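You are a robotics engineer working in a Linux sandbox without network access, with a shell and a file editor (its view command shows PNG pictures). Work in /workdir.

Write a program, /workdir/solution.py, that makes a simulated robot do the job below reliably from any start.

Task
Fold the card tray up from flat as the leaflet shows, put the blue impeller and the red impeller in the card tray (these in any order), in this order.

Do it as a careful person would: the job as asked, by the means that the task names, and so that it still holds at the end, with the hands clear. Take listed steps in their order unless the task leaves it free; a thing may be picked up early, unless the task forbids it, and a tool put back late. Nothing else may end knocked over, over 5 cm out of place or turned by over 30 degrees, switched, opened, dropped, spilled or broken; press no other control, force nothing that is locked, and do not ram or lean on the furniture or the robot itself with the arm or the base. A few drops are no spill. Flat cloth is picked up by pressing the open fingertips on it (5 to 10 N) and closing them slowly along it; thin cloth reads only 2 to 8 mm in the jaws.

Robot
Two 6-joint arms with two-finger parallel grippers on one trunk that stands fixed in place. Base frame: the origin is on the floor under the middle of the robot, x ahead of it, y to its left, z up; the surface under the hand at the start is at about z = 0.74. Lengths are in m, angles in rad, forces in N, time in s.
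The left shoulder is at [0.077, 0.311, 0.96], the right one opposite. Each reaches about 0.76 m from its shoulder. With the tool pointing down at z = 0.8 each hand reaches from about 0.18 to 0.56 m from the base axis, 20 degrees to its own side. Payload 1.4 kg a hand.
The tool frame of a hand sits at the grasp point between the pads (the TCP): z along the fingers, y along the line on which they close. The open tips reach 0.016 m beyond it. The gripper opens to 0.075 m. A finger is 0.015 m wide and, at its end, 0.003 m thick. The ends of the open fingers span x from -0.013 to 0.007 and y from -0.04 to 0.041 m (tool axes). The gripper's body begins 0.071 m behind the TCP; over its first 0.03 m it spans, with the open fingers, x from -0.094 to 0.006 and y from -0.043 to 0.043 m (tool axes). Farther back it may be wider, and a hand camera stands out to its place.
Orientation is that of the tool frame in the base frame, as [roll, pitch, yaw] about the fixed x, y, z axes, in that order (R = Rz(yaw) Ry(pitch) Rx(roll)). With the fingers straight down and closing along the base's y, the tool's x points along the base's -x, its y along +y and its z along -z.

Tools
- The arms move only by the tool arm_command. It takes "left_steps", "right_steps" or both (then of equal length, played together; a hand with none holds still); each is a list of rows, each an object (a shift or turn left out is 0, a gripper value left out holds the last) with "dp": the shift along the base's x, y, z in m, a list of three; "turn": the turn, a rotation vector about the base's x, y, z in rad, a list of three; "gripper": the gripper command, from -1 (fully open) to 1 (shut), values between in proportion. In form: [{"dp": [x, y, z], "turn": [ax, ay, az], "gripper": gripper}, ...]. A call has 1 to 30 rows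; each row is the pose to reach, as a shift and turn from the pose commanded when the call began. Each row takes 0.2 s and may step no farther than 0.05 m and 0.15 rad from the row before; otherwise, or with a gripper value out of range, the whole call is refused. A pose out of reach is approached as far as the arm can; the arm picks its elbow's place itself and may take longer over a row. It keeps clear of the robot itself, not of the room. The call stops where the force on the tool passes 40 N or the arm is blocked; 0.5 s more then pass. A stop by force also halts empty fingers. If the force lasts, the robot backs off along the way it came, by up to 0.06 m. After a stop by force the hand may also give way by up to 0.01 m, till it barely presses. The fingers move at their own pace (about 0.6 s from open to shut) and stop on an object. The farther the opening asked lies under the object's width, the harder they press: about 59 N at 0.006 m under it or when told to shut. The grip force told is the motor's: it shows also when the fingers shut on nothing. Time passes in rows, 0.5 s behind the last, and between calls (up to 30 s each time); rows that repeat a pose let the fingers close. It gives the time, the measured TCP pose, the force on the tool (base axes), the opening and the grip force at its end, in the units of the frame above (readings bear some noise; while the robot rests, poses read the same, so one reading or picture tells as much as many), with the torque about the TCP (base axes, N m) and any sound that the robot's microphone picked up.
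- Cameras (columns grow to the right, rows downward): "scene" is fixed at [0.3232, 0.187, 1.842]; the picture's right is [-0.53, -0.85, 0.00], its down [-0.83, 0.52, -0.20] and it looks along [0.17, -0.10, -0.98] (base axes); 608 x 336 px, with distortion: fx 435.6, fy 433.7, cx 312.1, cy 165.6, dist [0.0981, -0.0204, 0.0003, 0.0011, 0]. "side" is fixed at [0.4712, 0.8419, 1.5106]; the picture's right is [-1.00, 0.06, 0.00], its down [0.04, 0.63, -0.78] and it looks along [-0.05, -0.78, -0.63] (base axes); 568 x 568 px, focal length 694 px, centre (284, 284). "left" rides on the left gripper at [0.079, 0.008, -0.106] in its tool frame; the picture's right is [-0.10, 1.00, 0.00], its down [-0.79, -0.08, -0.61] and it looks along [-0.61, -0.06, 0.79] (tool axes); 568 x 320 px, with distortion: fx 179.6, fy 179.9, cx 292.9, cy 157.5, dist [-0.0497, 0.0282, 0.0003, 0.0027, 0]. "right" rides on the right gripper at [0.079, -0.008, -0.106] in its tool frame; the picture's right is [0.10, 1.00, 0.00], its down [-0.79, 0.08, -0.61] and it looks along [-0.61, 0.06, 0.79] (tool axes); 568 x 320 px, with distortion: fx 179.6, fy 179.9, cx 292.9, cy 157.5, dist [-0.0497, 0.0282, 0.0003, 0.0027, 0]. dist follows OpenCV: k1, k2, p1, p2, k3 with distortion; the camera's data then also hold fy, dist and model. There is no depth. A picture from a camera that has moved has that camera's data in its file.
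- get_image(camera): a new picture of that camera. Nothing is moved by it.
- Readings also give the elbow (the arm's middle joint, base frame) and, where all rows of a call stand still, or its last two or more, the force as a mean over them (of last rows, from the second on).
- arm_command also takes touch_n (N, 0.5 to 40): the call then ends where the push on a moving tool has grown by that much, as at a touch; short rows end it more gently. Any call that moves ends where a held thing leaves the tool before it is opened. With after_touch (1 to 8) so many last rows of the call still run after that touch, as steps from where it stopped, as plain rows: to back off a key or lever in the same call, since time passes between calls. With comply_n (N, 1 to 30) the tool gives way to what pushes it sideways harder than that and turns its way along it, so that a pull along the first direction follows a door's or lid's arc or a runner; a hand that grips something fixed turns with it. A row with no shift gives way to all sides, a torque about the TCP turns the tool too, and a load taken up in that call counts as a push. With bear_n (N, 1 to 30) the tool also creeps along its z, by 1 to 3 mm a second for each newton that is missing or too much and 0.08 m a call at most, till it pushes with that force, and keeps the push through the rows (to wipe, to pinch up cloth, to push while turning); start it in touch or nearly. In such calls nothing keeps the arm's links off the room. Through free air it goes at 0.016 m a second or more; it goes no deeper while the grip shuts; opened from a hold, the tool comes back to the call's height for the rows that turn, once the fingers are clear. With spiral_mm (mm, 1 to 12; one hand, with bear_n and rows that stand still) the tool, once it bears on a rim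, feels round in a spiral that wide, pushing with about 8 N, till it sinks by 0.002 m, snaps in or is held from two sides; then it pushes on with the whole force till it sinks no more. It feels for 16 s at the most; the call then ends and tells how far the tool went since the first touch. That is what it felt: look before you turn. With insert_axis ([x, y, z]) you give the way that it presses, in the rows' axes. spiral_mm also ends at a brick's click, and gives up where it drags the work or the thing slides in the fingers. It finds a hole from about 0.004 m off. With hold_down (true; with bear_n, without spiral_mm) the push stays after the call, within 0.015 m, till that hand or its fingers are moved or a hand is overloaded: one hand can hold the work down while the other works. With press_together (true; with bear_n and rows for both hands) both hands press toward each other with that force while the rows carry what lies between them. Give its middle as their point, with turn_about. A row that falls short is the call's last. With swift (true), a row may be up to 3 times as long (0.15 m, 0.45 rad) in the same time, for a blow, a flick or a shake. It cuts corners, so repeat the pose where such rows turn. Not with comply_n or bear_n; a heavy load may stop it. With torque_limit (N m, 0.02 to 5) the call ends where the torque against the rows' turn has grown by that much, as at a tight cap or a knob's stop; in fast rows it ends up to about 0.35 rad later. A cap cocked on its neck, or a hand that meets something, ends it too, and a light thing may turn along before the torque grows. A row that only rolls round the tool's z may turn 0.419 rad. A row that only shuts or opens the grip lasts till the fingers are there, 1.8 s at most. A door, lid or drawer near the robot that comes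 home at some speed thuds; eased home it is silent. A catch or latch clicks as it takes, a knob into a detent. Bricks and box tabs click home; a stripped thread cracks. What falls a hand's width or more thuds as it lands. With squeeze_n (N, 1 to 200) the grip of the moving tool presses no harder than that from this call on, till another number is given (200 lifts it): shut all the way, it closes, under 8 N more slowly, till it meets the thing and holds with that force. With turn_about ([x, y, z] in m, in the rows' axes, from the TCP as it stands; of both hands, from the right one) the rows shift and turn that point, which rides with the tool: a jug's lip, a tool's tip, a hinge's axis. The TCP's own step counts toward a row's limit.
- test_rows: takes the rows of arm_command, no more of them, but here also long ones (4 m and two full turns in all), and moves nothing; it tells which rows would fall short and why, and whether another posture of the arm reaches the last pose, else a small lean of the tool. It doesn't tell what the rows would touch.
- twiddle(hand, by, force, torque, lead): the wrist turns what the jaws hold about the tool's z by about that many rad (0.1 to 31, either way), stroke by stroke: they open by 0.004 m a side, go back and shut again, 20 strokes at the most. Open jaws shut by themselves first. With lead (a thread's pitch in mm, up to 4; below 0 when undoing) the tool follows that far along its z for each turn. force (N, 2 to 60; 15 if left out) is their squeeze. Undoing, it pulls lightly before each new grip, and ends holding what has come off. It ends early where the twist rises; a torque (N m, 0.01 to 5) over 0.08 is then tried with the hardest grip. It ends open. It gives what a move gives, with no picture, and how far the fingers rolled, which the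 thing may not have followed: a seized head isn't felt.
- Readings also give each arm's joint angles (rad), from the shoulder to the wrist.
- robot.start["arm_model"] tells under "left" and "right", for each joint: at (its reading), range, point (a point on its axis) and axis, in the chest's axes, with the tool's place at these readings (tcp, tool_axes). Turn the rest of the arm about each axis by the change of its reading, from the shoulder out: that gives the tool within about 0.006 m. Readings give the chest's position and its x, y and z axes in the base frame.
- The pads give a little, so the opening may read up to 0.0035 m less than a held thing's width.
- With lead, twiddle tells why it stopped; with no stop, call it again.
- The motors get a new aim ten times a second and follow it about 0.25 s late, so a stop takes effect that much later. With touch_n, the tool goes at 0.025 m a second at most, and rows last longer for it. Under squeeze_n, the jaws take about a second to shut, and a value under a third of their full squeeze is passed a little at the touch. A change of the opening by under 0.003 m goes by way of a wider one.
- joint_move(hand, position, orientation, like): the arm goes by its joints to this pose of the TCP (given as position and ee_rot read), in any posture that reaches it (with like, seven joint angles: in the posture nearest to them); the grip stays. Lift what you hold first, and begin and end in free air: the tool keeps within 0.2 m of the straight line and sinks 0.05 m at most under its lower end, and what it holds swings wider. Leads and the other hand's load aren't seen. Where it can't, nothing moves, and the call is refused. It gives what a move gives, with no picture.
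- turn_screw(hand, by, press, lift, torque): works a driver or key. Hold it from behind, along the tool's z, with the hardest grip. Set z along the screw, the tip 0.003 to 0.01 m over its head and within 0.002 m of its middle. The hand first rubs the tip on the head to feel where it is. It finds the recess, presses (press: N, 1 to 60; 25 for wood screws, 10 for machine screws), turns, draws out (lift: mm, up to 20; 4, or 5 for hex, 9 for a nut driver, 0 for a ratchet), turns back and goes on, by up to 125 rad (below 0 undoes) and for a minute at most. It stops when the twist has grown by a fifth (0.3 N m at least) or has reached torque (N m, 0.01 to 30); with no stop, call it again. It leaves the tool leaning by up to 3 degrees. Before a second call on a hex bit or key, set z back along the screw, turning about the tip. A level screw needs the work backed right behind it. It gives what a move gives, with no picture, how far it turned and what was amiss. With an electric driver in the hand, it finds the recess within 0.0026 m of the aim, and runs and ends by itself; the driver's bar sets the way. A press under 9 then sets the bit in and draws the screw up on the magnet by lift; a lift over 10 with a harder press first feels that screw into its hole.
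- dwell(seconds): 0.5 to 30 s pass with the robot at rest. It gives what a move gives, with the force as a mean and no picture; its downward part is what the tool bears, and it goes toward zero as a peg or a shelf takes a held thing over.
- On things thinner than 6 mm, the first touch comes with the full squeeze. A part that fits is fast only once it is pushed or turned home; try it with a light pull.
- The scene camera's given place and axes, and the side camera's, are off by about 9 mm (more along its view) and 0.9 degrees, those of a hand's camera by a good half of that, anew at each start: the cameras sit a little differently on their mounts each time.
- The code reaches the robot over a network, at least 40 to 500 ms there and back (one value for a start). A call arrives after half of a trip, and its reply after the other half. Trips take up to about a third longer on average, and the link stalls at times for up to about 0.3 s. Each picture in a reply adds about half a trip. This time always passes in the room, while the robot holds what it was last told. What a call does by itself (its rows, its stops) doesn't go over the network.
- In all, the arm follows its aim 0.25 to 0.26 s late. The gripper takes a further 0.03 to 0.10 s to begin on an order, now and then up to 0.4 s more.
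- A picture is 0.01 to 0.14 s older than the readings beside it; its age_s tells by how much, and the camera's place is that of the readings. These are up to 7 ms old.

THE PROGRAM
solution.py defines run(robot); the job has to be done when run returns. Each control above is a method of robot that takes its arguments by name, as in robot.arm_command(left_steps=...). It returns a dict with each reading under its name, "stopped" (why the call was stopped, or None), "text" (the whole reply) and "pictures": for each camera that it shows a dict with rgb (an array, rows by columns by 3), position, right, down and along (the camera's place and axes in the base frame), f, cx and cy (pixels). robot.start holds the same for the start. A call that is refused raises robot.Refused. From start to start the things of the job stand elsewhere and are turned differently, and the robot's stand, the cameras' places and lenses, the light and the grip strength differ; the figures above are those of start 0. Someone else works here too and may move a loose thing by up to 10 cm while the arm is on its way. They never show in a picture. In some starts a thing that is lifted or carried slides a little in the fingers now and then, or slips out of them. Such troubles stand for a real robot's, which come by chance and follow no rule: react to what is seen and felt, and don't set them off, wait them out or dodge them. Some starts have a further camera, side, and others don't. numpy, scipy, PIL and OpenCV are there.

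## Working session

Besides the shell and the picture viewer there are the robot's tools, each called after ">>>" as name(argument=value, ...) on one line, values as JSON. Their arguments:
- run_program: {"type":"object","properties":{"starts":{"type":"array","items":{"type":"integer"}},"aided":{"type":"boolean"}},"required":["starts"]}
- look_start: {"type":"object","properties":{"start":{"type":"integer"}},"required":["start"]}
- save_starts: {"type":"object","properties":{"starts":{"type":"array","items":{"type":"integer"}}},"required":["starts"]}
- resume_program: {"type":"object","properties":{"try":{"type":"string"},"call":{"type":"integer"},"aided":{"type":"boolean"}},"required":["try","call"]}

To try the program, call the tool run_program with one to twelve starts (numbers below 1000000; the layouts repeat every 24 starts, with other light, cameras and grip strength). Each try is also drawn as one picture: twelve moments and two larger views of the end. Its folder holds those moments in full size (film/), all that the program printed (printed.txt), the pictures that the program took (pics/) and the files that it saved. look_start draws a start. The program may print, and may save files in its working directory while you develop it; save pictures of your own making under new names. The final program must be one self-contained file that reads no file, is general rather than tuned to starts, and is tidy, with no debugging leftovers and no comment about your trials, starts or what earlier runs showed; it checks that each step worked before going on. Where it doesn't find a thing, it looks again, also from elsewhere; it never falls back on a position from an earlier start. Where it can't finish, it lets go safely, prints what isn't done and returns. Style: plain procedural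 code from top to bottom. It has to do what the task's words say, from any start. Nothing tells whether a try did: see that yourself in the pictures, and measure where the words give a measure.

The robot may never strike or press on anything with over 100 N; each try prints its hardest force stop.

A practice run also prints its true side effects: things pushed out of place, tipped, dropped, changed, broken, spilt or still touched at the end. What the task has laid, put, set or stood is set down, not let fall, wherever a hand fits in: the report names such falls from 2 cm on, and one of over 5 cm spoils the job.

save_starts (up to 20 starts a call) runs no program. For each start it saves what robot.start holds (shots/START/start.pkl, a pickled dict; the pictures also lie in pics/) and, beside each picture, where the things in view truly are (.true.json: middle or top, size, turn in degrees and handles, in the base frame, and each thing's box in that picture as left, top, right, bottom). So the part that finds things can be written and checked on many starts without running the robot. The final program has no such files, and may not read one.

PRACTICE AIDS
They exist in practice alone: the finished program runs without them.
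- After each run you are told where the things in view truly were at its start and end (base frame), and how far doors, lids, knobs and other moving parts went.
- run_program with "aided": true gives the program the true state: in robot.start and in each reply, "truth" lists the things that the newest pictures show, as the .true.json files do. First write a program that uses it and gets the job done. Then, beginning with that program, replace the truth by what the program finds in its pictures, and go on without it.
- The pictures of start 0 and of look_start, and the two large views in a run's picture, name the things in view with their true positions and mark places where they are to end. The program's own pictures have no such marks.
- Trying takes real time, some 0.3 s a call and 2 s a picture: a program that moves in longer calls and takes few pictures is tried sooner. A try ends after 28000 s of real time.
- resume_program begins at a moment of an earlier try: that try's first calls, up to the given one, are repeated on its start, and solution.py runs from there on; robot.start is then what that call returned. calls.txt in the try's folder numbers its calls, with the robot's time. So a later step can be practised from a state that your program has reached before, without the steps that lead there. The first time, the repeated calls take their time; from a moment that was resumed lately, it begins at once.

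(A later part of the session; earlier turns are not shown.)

```bash
cd /workdir; cat src/e_look.py src/d_motion.py
```

```text
# ---------------------------------------------------------------- looking

FINGER_TIPS = np.array([[0.0057, 0.0397, 0.016], [0.0057, -0.0397, 0.016]])
LOW_CORNER = FINGER_TIPS.mean(0)


def look(camera):
    return make_view(camera, S['robot'].get_image(camera=camera)['pictures'][camera])


def spread_of(place=0.0, yaw=0.0, creases=0.0, camera=(0.0, 0.0)):
    return np.r_[place, place, yaw, np.zeros(12) + creases, [camera[0]] * 3, [camera[1]] * 3]


def find_blank(view):
    """The flat card anywhere in reach, with its end 0 toward the left; None if it does not show."""
    tray = search_tray(view, np.zeros(15), np.arange(0.24, 0.72, 0.015), np.arange(-0.36, 0.36, 0.015),
                       np.radians(np.arange(0, 180, 6)))
    tray, _, _, quality = fit_outline([view], tray, spread_of(0.03, 0.2, camera=(0.004, 0.001)), (8, 6, 4, 3, 3))
    return tray if quality > 0.55 else None


def viewing_place(hand, target, R, distance):
    """Where the tool has to be for the hand's camera to see the target well."""
    return target - apply(R, S['mount'][hand][0] + distance * np.array([-sind(24), 0, cosd(24)]))


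def viewpoints(hand, target, count):
    """Tool poses from which the hand sees the target, as unlike each other as can be, in a short round."""
    heading = np.degrees(np.arctan2(*(target - SHOULDER[hand])[1::-1]))
    yaw, pitch, roll = box_points((-75, -40, 0, 40, 75), (-12, 8, 28), (-28, 0, 28)).T
    R = facing(heading + yaw, pitch, roll)
    p = viewing_place(hand, target, R, 0.29)
    q = solve(hand, p, R)[0]
    good = np.flatnonzero((flight_room(hand, q) > 0.008) & (free_room(hand, p, R, 0.075) > 0.008))
    if not len(good):
        return []
    apart = np.linalg.norm((q[:, None] - q) * [1, 1, 1, 1, 1, 0.6], axis=-1)
    chosen = [min(good, key=lambda i: abs(yaw[i]) + abs(pitch[i] - 10) + abs(roll[i]))]
    while len(chosen) < min(count, len(good)):
        chosen.append(good[apart[good][:, chosen].min(1).argmax()])
    order = min(itertools.permutations(chosen[1:]), key=lambda rest: apart[[chosen[0], *rest[:-1]], rest].sum() if rest else 0)
    return [(p[i], R[i]) for i in [chosen[0], *order]]


def sight_blank(hand, view):
    """The camera's pose as the flat card shows it, relative to the card; None if the card does not show well."""
    tray, steps = S['tray'], np.arange(-0.06, 0.061, 0.008)
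    seen = search_tray(view, tray, tray[0] + steps, tray[1] + steps, tray[2] + np.radians(np.arange(-9, 10, 3)))
    seen, change, information, quality = fit_outline([view], seen, spread_of(camera=(0.012, 0.05)), (16, 12, 9, 6, 4, 3, 3))
    if quality < 0.6:
        return None
    camera, back = shifted(view, change), rot(2, -seen[2])
    doubt = np.linalg.inv(information + np.eye(6)) * 0.3 + np.diag([0.0005**2] * 3 + [0.002**2] * 3)
    return {'hand': hand, 'q': view['q'], 'p': back @ (camera['p'] - [seen[0], seen[1], 0]), 'R': back @ camera['R'],
            'weight': np.linalg.cholesky(np.linalg.inv(doubt)).T}


def tips_in_picture(hand, view, error):
    place, axes = S['mount'][hand]
    return project({**view, 'p': place + error[9:12], 'R': turn(error[12:15]) @ axes}, FINGER_TIPS)


def sight_fingers(hand, views):
    """The pixels of the two open fingertips: the ends of what is dark in every picture."""
    light = np.max([view['rgb'].mean(-1) for view in views], 0).astype(np.float32)
    pixels = []
    for expected in tips_in_picture(hand, views[0], S['error'][hand]):
        spots = expected + box_points(np.arange(-16, 16, 0.25), np.arange(-16, 16, 0.25), [0])[:, :2]
        values = sample(light, spots)
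        dark, bright = np.percentile(values, (3, 60))
        spots = spots[values < (dark + bright) / 2]
        if dark > 0.6 * bright:
            return None
        pixels.append(spots[np.argsort(spots[:, 1], kind='stable')[:160]].mean(0))
    return views[0], np.array(pixels)


def touch_card(hand):
    """Press the shut fingertips on the card's floor in several postures; gives the joint angles at each touch."""
    way = unit((S['tray'] - np.r_[SHOULDER[hand], np.zeros(12)])[:2])
    frame, touches = np.r_[S['tray'][:2] - 0.03 * way, np.arctan2(way[1], way[0])], []
    for R in (facing(-55, 15), facing(0, 28), facing(55, 15)):
        above, near, down, pressed = placed(frame, [key((0, 0, height), R, 0, LOW_CORNER * 1000, (0, 0, -press), rows) for
                                                    height, press, rows in ((70, 0, 1), (14, 0, 1), (-2, 0, 4), (2, 7, 4))])
        if free_room(hand, np.array([tool_place(above), tool_place(down)]), np.array([down['R']] * 2), 0).min() > 0.005:
            fly(hand, tool_place(above), above['R'], 0)
            play(hand, [near, down, pressed], step=0.025)
            touches.append(loaded_joints(hand))
            play(hand, [near, above], step=0.025)
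    park(hand)
    return np.reshape(touches, (-1, 6))


def fit_arms(sights, fingers, touches, guess):
    """Find the arms' errors and the card's pose that explain all sights and touches."""
    def unpack(x):
        return dict(zip(HANDS, x[:32].reshape(2, 16) * ARM_ERROR)), guess + x[32:] * [0.015, 0.015, 0.03]

    def misfit(x):
        errors, (u, v, yaw) = unpack(x)
        parts = [x]
        for hand in {sight['hand'] for sight in sights}:
            q, p, R, weight = (np.array([s[name] for s in sights if s['hand'] == hand]) for name in ('q', 'p', 'R', 'weight'))
            camera = camera_pose(hand, q, errors[hand])
            miss = np.c_[camera[0] - p @ rot(2, yaw).T - [u, v, 0], turn_between(rot(2, yaw) @ R, camera[1])]
            parts.append(apply(weight, miss).ravel())
            if fingers.get(hand):
                view, pixels = fingers[hand]
                parts.append((tips_in_picture(hand, view, errors[hand]) - pixels).ravel() / 0.5)
            if hand in touches:
                p, R = true_pose(hand, touches[hand], errors[hand])
                parts.append(((p + R @ LOW_CORNER)[:, 2] - TABLE - 0.003) / 0.001)
        return np.concatenate(parts)

    errors, S['tray'][:3] = unpack(least_squares(misfit, np.zeros(35), loss='soft_l1', f_scale=2, max_nfev=8).x)
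    S['error'].update(errors)


def survey(view):
    """Chart the table, the leaflet and the impellers from a picture of the scene camera."""
    leaflet = find_leaflet(view, S['tray'])
    if leaflet is not None:
        S['leaflet'] = leaflet
    for colour in COLOURS:
        found = find_impeller(view, colour, S['tray'], 0.65)
        if found:
            S['impeller'][colour] = found[0]
    map_table(view, S['tray'])


def calibrate():
    """Learn the errors of both arms and of the fixed cameras by looking at the flat card from many sides."""
    for hand in HANDS:
        park(hand)
    view = look('scene')
    before = find_blank(view)
    if before is None:
        before = find_blank(look(S['fixed'][-1]))
    if before is None:
        raise Trouble('the flat card is not to be seen')
    S['tray'] = before.copy()
    survey(view)
    sights, fingers = [], {}
    for hand in HANDS:
        views = []
        for p, R in viewpoints(hand, np.r_[S['tray'][:2], TABLE], 6):
            fly(hand, p, R, OPEN / 1000)
            views.append(look(hand))
            sights += filter(None, [sight_blank(hand, views[-1])])
            if len(views) == 1:
                fit_arms(sights, fingers, {}, before[:3])
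        fingers[hand] = views and sight_fingers(hand, views)
        park(hand)
    views = {camera: look(camera) for camera in S['fixed']}
    after, _, _, quality = fit_outline([views['scene']], before, spread_of(0.03, 0.2, camera=(0.004, 0.001)), (6, 4, 3, 3))
    still = quality > 0.55 and abs(rim_points(after) - rim_points(before)).max() < 0.005
    if not still or any(sum(sight['hand'] == hand for sight in sights) < 3 for hand in HANDS):
        return False
    fit_arms(sights, fingers, {}, before[:3])
    fit_arms(sights, fingers, {hand: touch_card(hand) for hand in HANDS}, before[:3])
    for camera in views:
        align_camera(camera, views[camera])
    locate()
    survey(look('scene'))
    return True


def align_camera(camera, view):
    """Correct a fixed camera's pose so that it sees the card where the hands see it."""
    tray, steps = S['tray'], np.arange(-0.05, 0.051, 0.006)
    seen = search_tray(view, tray, tray[0] + steps, tray[1] + steps, tray[2] + np.radians([-3, 0, 3]))
    first = np.r_[tray[:2] - seen[:2], np.zeros(4)]
    _, change, _, quality = fit_outline([shifted(view, first)], tray, spread_of(camera=(0.012, 0.016)), (8, 6, 4, 3, 3))
    if quality > 0.5:
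        S['error'][camera] += first + change
    elif camera != 'scene':
        S['fixed'] = ['scene']


def track_tray(views):
    """The tray's state in these pictures, starting from what is believed, and the share of its outline that shows."""
    belief, steps = S['tray'], np.arange(-0.13, 0.131, 0.01)
    tray, _, _, quality = fit_outline(views, belief, spread_of(0.015, 0.06))
    for view in views:
        if quality < 0.7:
            found = search_tray(view, belief, belief[0] + steps, belief[1] + steps, belief[2] + np.radians(np.arange(-30, 31, 5)))
            found, _, _, better = fit_outline(views, found, spread_of(0.015, 0.06))
            if better > quality + 0.05:
                tray, quality = found, better
    trays = [fit_outline([view], tray, spread_of(0.003, 0.012), (5, 3, 3))[0] for view in views]
    for creases, choices in S['doubt']:
        tray[creases] = scan_creases(views, trays, creases, choices)
        for each in trays:
            each[creases] = tray[creases]
    tray, _, _, quality = fit_outline(views, tray, spread_of(0.005, 0.02, 0.04), (5, 3, 3))
    return tray, quality


def doubt(creases, choices):
    """Have the next look tell which of these angles (degrees) the creases have taken."""
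    S['doubt'].append((creases, choices))


def locate(hand=None):
    """Measure the tray and the impellers anew, with the fixed cameras and that hand's."""
    views = [look(camera) for camera in ([hand] if hand else []) + S['fixed']]
    tray, quality = track_tray(views)
    if quality < 0.35:
        raise Trouble('the tray is not to be seen')
    S['tray'], S['doubt'] = tray, []
    if hand:
        near, _, _, quality = fit_outline(views[:1], tray, spread_of(0.002, 0.012), (4, 3, 3))
        if quality > 0.4:
            S['tray'] = near
    for colour in COLOURS:
        found = find_impeller(views[1 if hand else 0], colour, S['impeller'].get(colour, S['tray']), 0.65)
        if found and found[1] > 0.6:
            S['impeller'][colour] = found[0]


# ---------------------------------------------------------------- moving

OPEN = 75.0  # mm


def pad(finger=0, gap=0):
    """The tip of one finger (1 or -1, along the tool's y), or the middle between both, in mm."""
    return np.array([-1, finger * gap / 2, 16])


def key(point, R, gap, tip=pad(), force=(0, 0, 0), rows=1):
    """A way point: the tip is at the point (mm) and pushes with the force, the fingers are told to go to the gap."""
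    return {'p': np.array(point) / 1000, 'R': R, 'gap': gap / 1000, 'tip': tip / 1000,
            'force': np.array(force, float), 'rows': rows}


def placed(frame, keys):
    """Way points given in a frame on the table (x, y, yaw), in the base frame."""
    R = rot(2, frame[2])
    return [{**k, 'p': R @ k['p'] + [frame[0], frame[1], TABLE], 'R': R @ k['R'], 'force': R @ k['force']} for k in keys]


def tool_place(k):
    return k['p'] - k['R'] @ k['tip']


def note(reply):
    S['reply'] = reply
    S['now'] = {hand: solve(hand, *read_pose(hand, reply))[0] for hand in HANDS}


def finger_gap(hand):
    return S['reply'][hand + '_finger_gap']


def start_afresh(hand):
    """Take the measured pose as the one that the hand aims at."""
    S['aim'][hand] = S['now'][hand]
    S['lead'][hand], S['strain'][hand], S['force'][hand] = np.zeros(6), np.zeros(6), np.zeros(3)


def send(hand, joints, gaps, **options):
    """Play rows of joint angles and finger gaps. Long steps are split; changes too fine for the fingers are left out."""
    rows, held = [], S['gap'][hand]
    for q, gap in zip(joints, gaps):
        held = 0 if gap < 0.0035 else gap if abs(gap - held) > 0.0032 else held
        rows.append((q, held))
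    while rows:
        p0, R0 = before = links(hand, S['sent'][hand])[6]
        steps, last = [], S['sent'][hand]
        while len(steps) < min(30, len(rows)):
            q, gap = rows[len(steps)]
            p, R = links(hand, q)[6]
            if np.linalg.norm(p - before[0]) > 0.047 or np.linalg.norm(turn_between(before[1], R)) > 0.142:
                rows.insert(len(steps), ((last + q) / 2, gap))
                continue
            steps.append({'dp': (p - p0).tolist(), 'turn': turn_between(R0, R).tolist(),
                          'gripper': float(np.clip(1 - 2000 * gap / OPEN, -1, 1))})
            before, last = (p, R), q
        note(S['robot'].arm_command(**{hand + '_steps': steps}, **options))
        stop, other = S['reply']['stopped'], OTHER[hand]
        S['sent'][hand], S['gap'][hand] = last, rows[len(steps) - 1][1]
        S['clicks'] += sum(line.count('click') for line in S['reply']['text'].split('\n') if line.startswith('heard'))
        if stop:
            kept, S['sent'], S['adrift'] = S['sent'][other], dict(S['now']), set(HANDS)
            if 'held thing' not in stop or f'{hand} hand' not in stop:
                raise Trouble(stop)
            if S['force'][other].any():
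                send(other, [kept], [S['gap'][other]])
            rows = rows[int(re.search(r'row (\d+)', stop).group(1)) - 1:]
        elif 'out of reach' in S['reply']['text']:
            S['adrift'].add(hand)
            raise Trouble(f'the {hand} hand fell short')
        else:
            rows = rows[len(steps):]


def anchor(hand):
    """Rows count from the last command, which is not known exactly after a stop: give that command outright."""
    if hand in S['adrift']:
        p, R = links(hand, S['sent'][hand])[6]
        note(S['robot'].joint_move(hand=hand, position=p.tolist(), orientation=Rotation.from_matrix(R).as_euler('xyz').tolist(),
                                   like=S['reply'][hand + '_joint angles']))
        S['adrift'].remove(hand)


def with_lead(hand, joints):
    """Add to each row the lead that overcomes the joints' friction."""
    led = []
    for q in joints:
        S['lead'][hand] = np.clip(S['lead'][hand] + np.clip(4 * (q - S['aim'][hand]), -0.014, 0.014), -STICTION, STICTION)
        S['aim'][hand] = q
        led.append(q + S['lead'][hand])
    return np.array(led)


def play(hand, keys, step=0.014, **options):
    """Go through way points on straight lines. The arm is soft, so it pushes by being sent that much farther."""
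    p, R = true_pose(hand, S['aim'][hand])
    strain, force = S['strain'][hand], S['force'][hand]
    joints, strains, gaps = [], [], []
    for k in keys:
        k = {**k, 'p': k['p'] + S['height error'][hand] * UP}
        start, spin = p + R @ k['tip'], turn_between(R, k['R'])
        count = max(k['rows'], np.linalg.norm(k['p'] - start) / step, np.linalg.norm(spin) / (0.09 if step < 0.02 else 0.13),
                    np.linalg.norm(k['force'] - force) / 7)
        share = np.linspace(0, 1, int(np.ceil(count)) + 1)[1:, None]
        turned = turn(share * spin) @ R
        joints += list(true_joints(hand, start + share * (k['p'] - start) - turned @ k['tip'], turned))
        end = jacobian(hand, joints[-1], k['tip']).T @ k['force'] * (1 / STIFFNESS + SAG)
        strains += list(strain + share * (end - strain))
        gaps += [k['gap']] * len(share)
        p, R, strain, force = tool_place(k), k['R'], end, k['force']
    S['strain'][hand], S['force'][hand] = strain, force
    send(hand, with_lead(hand, joints) + strains, gaps, **options)


def wait(seconds):
    note(S['robot'].dwell(seconds=seconds))


def loaded_joints(hand):
    """The joint angles, allowing for the bending under the hand's load."""
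    return S['now'][hand] - SAG * STIFFNESS * (S['sent'][hand] - S['lead'][hand] - S['now'][hand])


def tool_now(hand):
    return true_pose(hand, loaded_joints(hand))


def free_room(hand, p, R, gap):
    """How far tool poses keep from the arm's limits, the robot's body and the things that must stay (m)."""
    q, spare = solve(hand, p - S['error'][hand][6:9], R)
    q = q - S['error'][hand][:6]
    room = np.minimum(spare - 0.008, 0.15 * (np.minimum(q - LOW, HIGH - q).min(-1) - 0.08))
    middles, radii = hand_balls(p, R, gap)
    x, y, z = np.moveaxis(middles, -1, 0)
    clear = np.minimum(np.maximum(x - 0.185, z - 0.853), np.hypot(x - 0.06, abs(y) - 0.3) - 0.108)
    clear = np.minimum(clear, leaflet_distance(middles) - 0.015)
    clear = np.minimum(clear, np.maximum(map_value(S['clutter'], middles) - 0.01, z - TABLE - 0.07))
    return np.minimum(room, (clear - radii).min(-1))


def flight_room(hand, joints):
    """Like free_room, for poses in the air: above the tray and away from the other arm too."""
    p, R = true_pose(hand, joints)
    middles, radii = hand_balls(p, R, OPEN / 1000)
    arm, thickness = arm_balls(OTHER[hand], S['now'][OTHER[hand]], finger_gap(OTHER[hand]))
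    apart = (np.linalg.norm(middles[..., None, :] - arm, axis=-1) - thickness).min(-1) - 0.015
    above = middles[..., 2] - max(rim_points(S['tray'])[:, 2].max(), TABLE + 0.058) - 0.012
    return np.minimum(free_room(hand, p, R, OPEN / 1000), (np.minimum(apart, above) - radii).min(-1))


def flight(hand, stations):
    """Rows that lead through these joint angles at a brisk pace."""
    rows = [stations[0]]
    for a, b in zip(stations, stations[1:]):
        p, R = links(hand, np.linspace(a, b, 9))[6]
        count = 8 * max(np.linalg.norm(np.diff(p, axis=0), axis=1).max() / 0.042,
                        np.linalg.norm(turn_between(R[:-1], R[1:]), axis=1).max() / 0.128)
        rows += list(np.linspace(a, b, int(count) + 2)[1:])
    return np.array(rows)


def raised(hand, q, height, inward):
    """Joint angles with the tool that much higher, and nearer to the shoulder."""
    p, R = links(hand, q)[6]
    return np.clip(solve(hand, p + height * UP + inward * unit((SHOULDER[hand] - p) * [1, 1, 0]), R)[0], LOW + 0.1, HIGH - 0.1)


def fly(hand, p, R, gap):
    """Take the hand through free air to a tool pose, by the first of several routes that is clear."""
    start, goal = S['aim'][hand], true_joints(hand, p, R)
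    routes = [[]] + [[raised(hand, start, *way), raised(hand, goal, *way)]
                     for way in ((0.04, 0), (0.09, 0), (0.04, 0.05), (0.09, 0.1), (0.16, 0.05))]
    routes.append([raised(hand, start, 0.08, 0.03), solve(hand, *park_pose(hand))[0], raised(hand, goal, 0.08, 0.03)])
    best = (-np.inf, None)
    for route in routes:
        rows = flight(hand, [start] + route + [goal])
        room = flight_room(hand, rows)
        slack = room.min() - min(0, room[0], room[-1])
        if slack > best[0]:
            best = (slack, rows[1:])
        if slack > -0.002:
            break
    if best[0] < -0.012:
        raise Trouble(f'no clear way for the {hand} hand')
    S['strain'][hand], S['force'][hand] = np.zeros(6), np.zeros(3)
    send(hand, with_lead(hand, best[1]), [gap] * len(best[1]), squeeze_n=200)
    anchor(hand)


def park_pose(hand):
    side = np.sign(SHOULDER[hand][1])
    return np.array([0.22, side * 0.47, 1.0]), facing(side * 15, 5)


def park(hand):
    p, R = park_pose(hand)
    if np.linalg.norm(true_pose(hand, S['now'][hand])[0] - p) > 0.04:
        fly(hand, p, R, OPEN / 1000)
```

```bash
cd /workdir; cat src/i_impeller.py src/y_run.py src/g_plan.py
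```

```text
def stem_grip(hand, places, pitches):
    """The heading and pitch at which the hand best holds an impeller at all of these places, and the merit of that."""
    heading = np.degrees(np.arctan2(*(np.mean(places, 0) - SHOULDER[hand][:2])[::-1]))
    grips = [(heading + off, pitch) for pitch in pitches for off in (0, 25, -25, 55, -55)]
    merits = []
    for heading, pitch in grips:
        task = (Stance(hand, 0, 0, pitch, 0), [stem_key(heading, pitch, gap=40), stem_key(heading, pitch, CARRY)])
        merits.append(free_room(hand, *task_poses(task, np.c_[places, np.zeros(len(places))])).min())
    number = np.argmax(np.minimum(merits, 0.01) - 0.00002 * np.arange(len(grips)))
    return grips[number], merits[number]


def search_impeller(colour):
    """Look for an impeller with the fixed cameras, the arms out of the way, and then with the hands' cameras."""
    for hand in HANDS:
        park(hand)
    for camera in S['fixed']:
        found = find_impeller(look(camera), colour, S['tray'], 0.7)
        if found:
            S['impeller'][colour] = found[0]
            return
    for hand in HANDS:
        for p, R in viewpoints(hand, np.r_[0.45, SHOULDER[hand][1] * 0.8, TABLE], 4):
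            fly(hand, p, R, OPEN / 1000)
            found = find_impeller(look(hand), colour, S['tray'], 0.7)
            if found:
                S['impeller'][colour] = found[0]
                return
        park(hand)
    raise Trouble(f'the {colour} impeller is not to be seen')


def holds_stem(hand):
    return 0.006 < finger_gap(hand) < 0.014


def pick(hand, colour, heading, pitch):
    """Lift an impeller by its stem; False if it does not stand where it was last seen."""
    park(OTHER[hand])
    place, ahead = S['impeller'][colour], rot(2, np.radians(heading))[:, 0]
    above = placed(np.r_[place[:2], 0], [stem_key(heading, min(pitch, 25), CARRY)])[0]
    backs = tool_place(above) - np.arange(0.025, 0.2, 0.01)[:, None] * ahead
    room = free_room(hand, backs, np.array([above['R']] * len(backs)), OPEN / 1000)
    fly(hand, backs[np.argmax(np.minimum(room, 0.005))], above['R'], OPEN / 1000)
    found = find_impeller(look(hand), colour, place, 0.15)
    if not found:
        del S['impeller'][colour]
        return False
    S['impeller'][colour] = found[0]
    if np.linalg.norm(found[0] - place) > 0.03:
        return False
    play(hand, placed(np.r_[found[0][:2], 0], [stem_key(heading, pitch, 45, 44), stem_key(heading, pitch, 22, 44)]), step=0.025)
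    for deeper in (0, 0.009, -0.008):
        frame = np.r_[(found[0] + deeper * ahead)[:2], 0]
        play(hand, placed(frame, [stem_key(heading, pitch, 0, 44, 4), stem_key(heading, pitch, 0, 24), stem_key(heading, pitch, rows=5)]))
        if finger_gap(hand) > 0.006:
            break
        play(hand, placed(frame, [stem_key(heading, pitch, 0, 44, 3), stem_key(heading, pitch, 10, 44)]))
    if holds_stem(hand):
        play(hand, placed(frame, [stem_key(heading, pitch, 10, rows=2), stem_key(heading, pitch, CARRY)]), step=0.02)
    check_gap(hand, 6, 14, f'the {colour} impeller')
    return True


def set_down(hand, colour, heading, pitch, place, height):
    frame = np.r_[place, 0]
    play(hand, placed(frame, [stem_key(heading, pitch, CARRY)]), step=0.03)
    check_gap(hand, 6, 14, f'the {colour} impeller')
    play(hand, placed(frame, [stem_key(heading, pitch, height + 14), stem_key(heading, pitch, height - 2, rows=4)]), step=0.02)
    play(hand, placed(frame, [stem_key(heading, pitch, height - 2, 32, 3), stem_key(heading, pitch, CARRY, 32)]), step=0.02)
    S['impeller'][colour] = np.r_[place, TABLE]


def set_aside(colour, avoid):
    """Stand an impeller on a free spot in easy reach, clear of these points and of the middle of the work."""
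    release()
    place = S['impeller'][colour]
    spots = box_points(np.arange(0.26, 0.66, 0.02), np.arange(-0.5, 0.51, 0.02), [TABLE])
    others = [p for name, p in S['impeller'].items() if name != colour]
    avoid = np.concatenate([avoid[:, :2], rim_points(S['tray'])[:, :2], np.reshape(others, (-1, 3))[:, :2]])
    clear = np.linalg.norm(spots[:, None, :2] - avoid, axis=-1).min(1)
    room = np.min([map_value(S['inside'], spots) - 0.045, map_value(S['clutter'], spots) - 0.06,
                   leaflet_distance(spots) - 0.06, clear - 0.05], 0)
    score = np.minimum(room, 0.012) * 6 + np.minimum(clear, 0.14) - 0.15 * np.linalg.norm(spots - place, axis=1)
    best = None
    for hand in HANDS:
        far = np.linalg.norm(spots[:, :2] - SHOULDER[hand][:2], axis=1)
        for number in np.argsort(-np.where((far > 0.22) & (far < 0.5) & (room > 0), score, -1))[:10]:
            grip, merit = stem_grip(hand, [place[:2], spots[number, :2]], (15, 30, 45, 54, 62))
            if room[number] > 0 and (best is None or score[number] + 10 * min(merit, 0.003) > best[0]):
                best = (score[number] + 10 * min(merit, 0.003), hand, grip, spots[number, :2])
    if best is None:
        raise Trouble(f'no free spot for the {colour} impeller')
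    _, hand, grip, spot = best
    if pick(hand, colour, *grip):
        set_down(hand, colour, *grip, spot, 0)


def make_way(tasks, poses):
    """Set aside an impeller that is in the way of the tray at these poses or of the tasks; True if there was one."""
    poses = np.array(poses)
    points = [outline_at(poses).reshape(-1, 3)]
    radii = [np.zeros(len(points[0]))]
    for task in tasks:
        middles, radius = hand_balls(*task_poses(task, poses))
        points.append(middles.reshape(-1, 3))
        radii.append(np.broadcast_to(radius, middles.shape[:-1]).ravel())
    points, radii = np.concatenate(points), np.concatenate(radii)
    for colour in list(S['impeller']):
        if (impeller_distance(colour, points) - radii).min() < 0.008:
            set_aside(colour, points[points[:, 2] - radii < TABLE + 0.06])
            return True
    return False


def in_tray(colour):
    n, t, _ = (S['impeller'][colour] - [*S['tray'][:2], 0]) @ rot(2, S['tray'][2]) * 1000
    return abs(n) < 68 and abs(t) < 38


def put_in(colour):
    """Stand an impeller in the half of the tray that is nearer to it, or in the one that is still free."""
    release()
    if colour not in S['impeller']:
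        search_impeller(colour)
    place, axis = S['impeller'][colour], rot(2, S['tray'][2])[:2, 0]
    taken = [S['impeller'][name] for name in S['impeller'] if name != colour and in_tray(name)]
    half = -np.sign((taken[0][:2] - S['tray'][:2]) @ axis) if taken else np.sign((place[:2] - S['tray'][:2]) @ axis)
    spot = S['tray'][:2] + 0.036 * half * axis
    if not in_tray(colour):
        options = {hand: stem_grip(hand, [place[:2], spot], (15, 24, 32)) for hand in HANDS}
        hand = max(HANDS, key=lambda hand: options[hand][1])
        grip, merit = options[hand]
        if merit < -0.002:
            set_aside(colour, np.zeros((0, 3)))
            return False
        if not pick(hand, colour, *grip):
            return False
        locate()
        set_down(hand, colour, *grip, S['tray'][:2] + 0.036 * half * rot(2, S['tray'][2])[:2, 0], 3)
    for hand in HANDS:
        park(hand)
    del S['impeller'][colour]
    locate()
    return colour in S['impeller'] and in_tray(colour)


def begin(robot):
    S.clear()
    S.update(robot=robot, sent={}, aim={}, lead={}, strain={}, force={}, gap={}, mount={}, impeller={}, clicks=0,
             holder=None, done=set(), doubt=[], tried=collections.Counter(),
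             fixed=[camera for camera in ('scene', 'side') if camera in robot.start['pictures']],
             error={'left': np.zeros(16), 'right': np.zeros(16), 'scene': np.zeros(6), 'side': np.zeros(6)},
             tray=np.zeros(15), leaflet=np.array([2.0, 0, np.pi]), clutter=np.ones(MAP_POINTS.shape[:2]))
    S['height error'] = {'left': 0.0, 'right': 0.0}
    note(robot.start)
    S['sent'], S['adrift'] = dict(S['now']), set(HANDS)
    for hand in HANDS:
        start_afresh(hand)
        (p, R), (place, axes) = read_pose(hand, robot.start), picture_pose(robot.start['pictures'][hand])
        S['mount'][hand], S['gap'][hand] = ((place - p) @ R, R.T @ axes), OPEN / 1000


def let_go():
    """Open both hands where they are and lift them clear."""
    S['holder'] = None
    for hand in HANDS:
        start_afresh(hand)
        p, R = true_pose(hand, S['now'][hand])
        if p[2] < TABLE + 0.13:
            gap = min(finger_gap(hand) + 0.025, OPEN / 1000)
            rows = [S['now'][hand]] * 3 + [raised(hand, S['now'][hand], height, 0) for height in np.arange(0.015, TABLE + 0.15 - p[2], 0.015)]
            try:
                send(hand, with_lead(hand, rows), [gap] * len(rows), squeeze_n=200)
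            except Trouble:
                pass


def recover():
    """Get both hands out of the way and see how things stand."""
    let_go()
    for hand in HANDS:
        park(hand)
    if 'calibrated' in S['done']:
        locate()


def persist(name, step, *details):
    """Repeat a step till it reports success."""
    troubles, upset = 0, False
    while name not in S['done']:
        S['tried'][name] += 1
        if S['tried'][name] > 10 or troubles > 4:
            raise Trouble(f'{step.__name__} did not work')
        try:
            if upset:
                recover()
                upset = False
            if step(*details):
                S['done'].add(name)
        except Trouble as trouble:
            print(f'{step.__name__}: {trouble}')
            troubles, upset = troubles + 1, True


def fold_walls():
    """The far wall comes first; where it is out of reach, the card is first pulled closer by its near wall."""
    far, near = (min(best_task(tasks)[1] for tasks in wall_needs(side)) for side in (FAR_WALL, NEAR_WALL))
    if ('up', FAR_WALL) not in S['done'] and far < min(0.002, near):
        persist(('up', NEAR_WALL), raise_wall, NEAR_WALL)
        persist('fetch', crease_wall, NEAR_WALL, 80, 27, wall_needs(FAR_WALL))
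    persist(('up', FAR_WALL), raise_wall, FAR_WALL)
    persist(('wall', FAR_WALL), crease_wall, FAR_WALL, 150, 80, wall_needs(NEAR_WALL))
    persist(('up', NEAR_WALL), raise_wall, NEAR_WALL)
    persist(('wall', NEAR_WALL), crease_wall, NEAR_WALL, 130, 62, [[clamping_task(0, FAR_WALL)]] + held_needs(2, FAR_WALL))


def work():
    persist('calibrated', calibrate)
    fold_walls()
    for end in (2, 0):
        for wall in (FAR_WALL, NEAR_WALL):
            persist(('ear', end, wall), fold_ear, end, wall)
    for end in (0, 2):
        persist(('end', end), roll_end, end)
    for colour in COLOURS:
        persist(colour, put_in, colour)


def run(robot):
    begin(robot)
    try:
        work()
    except Trouble as trouble:
        print('Not done:', trouble)
        let_go()
    for hand in HANDS:
        try:
            park(hand)
        except Trouble as trouble:
            print(trouble)
# ---------------------------------------------------------------- choosing where and how to work
# A task is a stance with its way points. The merit of a tray pose for a task is the least room
# that the hand keeps from its limits and from other things; an impeller in the way caps it.

AMPLE, CAPPED = 0.02, 0.003
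POSES = box_points(np.arange(0.29, 0.60, 0.015), np.arange(-0.26, 0.27, 0.02), np.radians(np.arange(20, 150, 7)))
END_HAND = {0: 'left', 2: 'right'}
FAR_WALL, NEAR_WALL = 3, 1


def on_table(poses, side, points):
    """Points in a side's frame, for each of these tray poses in the base frame."""
    spin = rot(2, poses[:, 2] + side * np.pi / 2)
    return points @ np.swapaxes(spin, 1, 2) + np.c_[poses[:, :2], np.full(len(poses), TABLE)][:, None], spin


def impeller_distance(colour, points):
    offset = points - S['impeller'][colour]
    across = np.hypot(offset[..., 0], offset[..., 1])
    return np.minimum(np.maximum(across - 0.028, offset[..., 2] - 0.028), np.maximum(across - 0.006, offset[..., 2] - 0.047))


def task_poses(task, poses):
    stance, keys = task
    p, spin = on_table(poses, stance.side, np.array([tool_place(k) for k in keys]))
    return p, spin[:, None] @ np.array([k['R'] for k in keys]), np.array([k['gap'] for k in keys])


def outline_at(poses):
    """The tray's cut edges and the corners of its floor, for each of these poses."""
    points = rim_points(np.r_[0, 0, 0, S['tray'][3:]])[RIM_CUT | (RIM_PANEL == 2)][::4] - TABLE * UP
    return on_table(poses, 0, points)[0]


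def capped(room, points, radii=0):
    for colour in S['impeller']:
        near = (impeller_distance(colour, points) - radii).reshape(len(room), -1).min(1) < 0.012
        room = np.where(near, np.minimum(room, CAPPED + 0.05 * (room - CAPPED)), room)
    return np.minimum(room, AMPLE)


def task_merit(task, poses):
    p, R, gap = task_poses(task, poses)
    room = free_room(task[0].hand, p, R, gap).min(1)
    pressing = [k['p'] for k in task[1] if k['force'][2] < -8]
    if pressing:
        room = np.minimum(room, map_value(S['inside'], on_table(poses, task[0].side, np.array(pressing))[0]).min(1) - 0.012)
    return capped(room, *hand_balls(p, R, gap))


def card_merit(poses):
    points = outline_at(poses)
    room = np.minimum(np.minimum(leaflet_distance(points), map_value(S['clutter'], points)), points[..., 0] - 0.165).min(1)
    return capped(np.minimum(room - 0.008, map_value(S['inside'], poses) - 0.055), points)


def way_between(start, goal):
    return np.linspace(start, goal, 9)[1:]


def best_pose(start, grip, needs):
    """The pose to which the grip can slide the tray that best suits the needs, and its merit.

    Each need is a list of tasks of which one has to be possible."""
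    poses = np.r_[[start], POSES[(np.linalg.norm(POSES[:, :2] - start[:2], axis=1) < 0.25) & (abs(POSES[:, 2] - start[2]) < 1.2)]]
    merit = card_merit(poses)
    merit[0] = max(merit[0], 0.008)
    for tasks in [[grip]] + needs:
        keep = (merit > max(-0.004, np.percentile(merit, 40) - 0.012)) | (np.arange(len(merit)) == 0)
        poses = poses[keep]
        merit = np.minimum(merit[keep], np.max([task_merit(task, poses) for task in tasks], 0))
    effort = np.linalg.norm((poses - start) * [1, 1, 0.15], axis=1)
    score = merit - 0.025 * effort - 0.002 * (effort > 0)
    best = np.argsort(-score)[:120]
    ways = way_between(start, poses[best]).reshape(-1, 3)
    allowance = max(0, -card_merit(start[None])[0])
    on_way = np.minimum(card_merit(ways) + allowance + 0.004, task_merit(grip, ways)).reshape(8, -1).min(0)
    score = score[best] - np.where(effort[best] > 0, np.maximum(merit[best] - np.where(on_way > 0.008, AMPLE, on_way), 0), 0)
    return poses[best[score.argmax()]], score.max()


def wall_stances(side, places=(0,), pitches=(15, 27)):
    return [Stance(hand, side, face, pitch, t) for hand in HANDS for face in (1, -1) for pitch in pitches for t in places]


def prising_keys(stance, top):
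    return [nip_path(stance, 0)[0][-1], prise_path(stance, HALF_WIDTH, 60, top)[0][-1]]


def raising_task(stance, top=35):
    return stance, [hover(stance, 80)] + prising_keys(stance, top)


def gripping_task(stance, angle):
    straddle, close, _ = pinch_path(stance, angle)
    return stance, [hover(stance, 80), straddle[0], straddle[2], close[-1], wall_key(stance, 80)]


def wall_needs(side):
    stances = wall_stances(side, (0, 45, -45))
    return [[raising_task(stance) for stance in stances], [gripping_task(stance, 30) for stance in stances]]


def creasing_task(stance, peak):
    return stance, [wall_key(stance, angle) for angle in (80, 105, (105 + peak) / 2, peak)] + [hover(stance, 80)]


def clamp_stance(end, wall):
    """The hand of that end on one of the side walls."""
    return Stance(END_HAND[end], end, 0, 30, 1 if wall == end + 1 else -1)


def clamping_task(end, wall):
    stance = clamp_stance(end, wall)
    return stance, [clamp_key(stance, press=16), clamp_key(stance, 70, 45), clamp_key(stance, 70, 45, above=55),
                    clamp_key(stance, 85, OPEN, above=72)]


def ear_tasks(end, wall):
    tasks = []
    for stance in (clamp_stance(end, wall)._replace(pitch=pitch) for pitch in (28, 18)):
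        push, squeeze, leave = ear_path(stance, EAR_ANGLE, -20 if wall == FAR_WALL else 0)
        tasks.append((stance, [hover(stance, 120), push[0], push[1], push[8], push[-1], squeeze[-1], leave[-2], leave[-1]]))
    return tasks


def flap_tasks(end):
    tasks = []
    for stance in (Stance(END_HAND[end], end, face, pitch, 0) for face in (1, -1) for pitch in (15, 25, 5)):
        under, roll, (lean, lift, *_) = scoop_path(stance)[0], roll_path(stance, False), tuck_path(stance)
        tasks.append((stance, [hover(stance, 170), *under, roll[0], roll[1], roll[5], lean[-1], lift[-1]]))
    return tasks


def seat_tasks(end):
    return [(stance, seat_path(stance, 18)[0][::4]) for stance in (Stance(END_HAND[end], end, 0, pitch, 0) for pitch in (10, 25))]


def held_needs(end, wall):
    """What is still to be done at one end while that wall is held from the other, and the hold that follows."""
    needs = [] if ('ear', end, wall) in S['done'] else [ear_tasks(end, wall)]
    if wall == FAR_WALL:
        return needs + [[clamping_task(2 - end, NEAR_WALL)]]
    if end == 2 and needs:
        return needs + [[clamping_task(2, FAR_WALL)]]
    return needs + [flap_tasks(end), seat_tasks(end)] + ([[clamping_task(0, NEAR_WALL)]] if end == 0 else [])


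def best_task(tasks, pitch=15):
    """The task that suits the tray where it lies, and its merit; the first ones and short flights are preferred."""
    merits, scores = [task_merit(task, S['tray'][None, :3])[0] for task in tasks], []
    for number, (task, merit) in enumerate(zip(tasks, merits)):
        p, R, _ = task_poses(task, S['tray'][None, :3])
        travel = abs(solve(task[0].hand, p[0, 0], R[0, 0])[0] - S['now'][task[0].hand]).max()
        scores.append(min(merit, 0.012) - 0.002 * min(travel, 1) - 0.00003 * (abs(task[0].t) + abs(task[0].pitch - pitch)) - 1e-5 * number)
    return tasks[np.argmax(scores)], merits[np.argmax(scores)]
```

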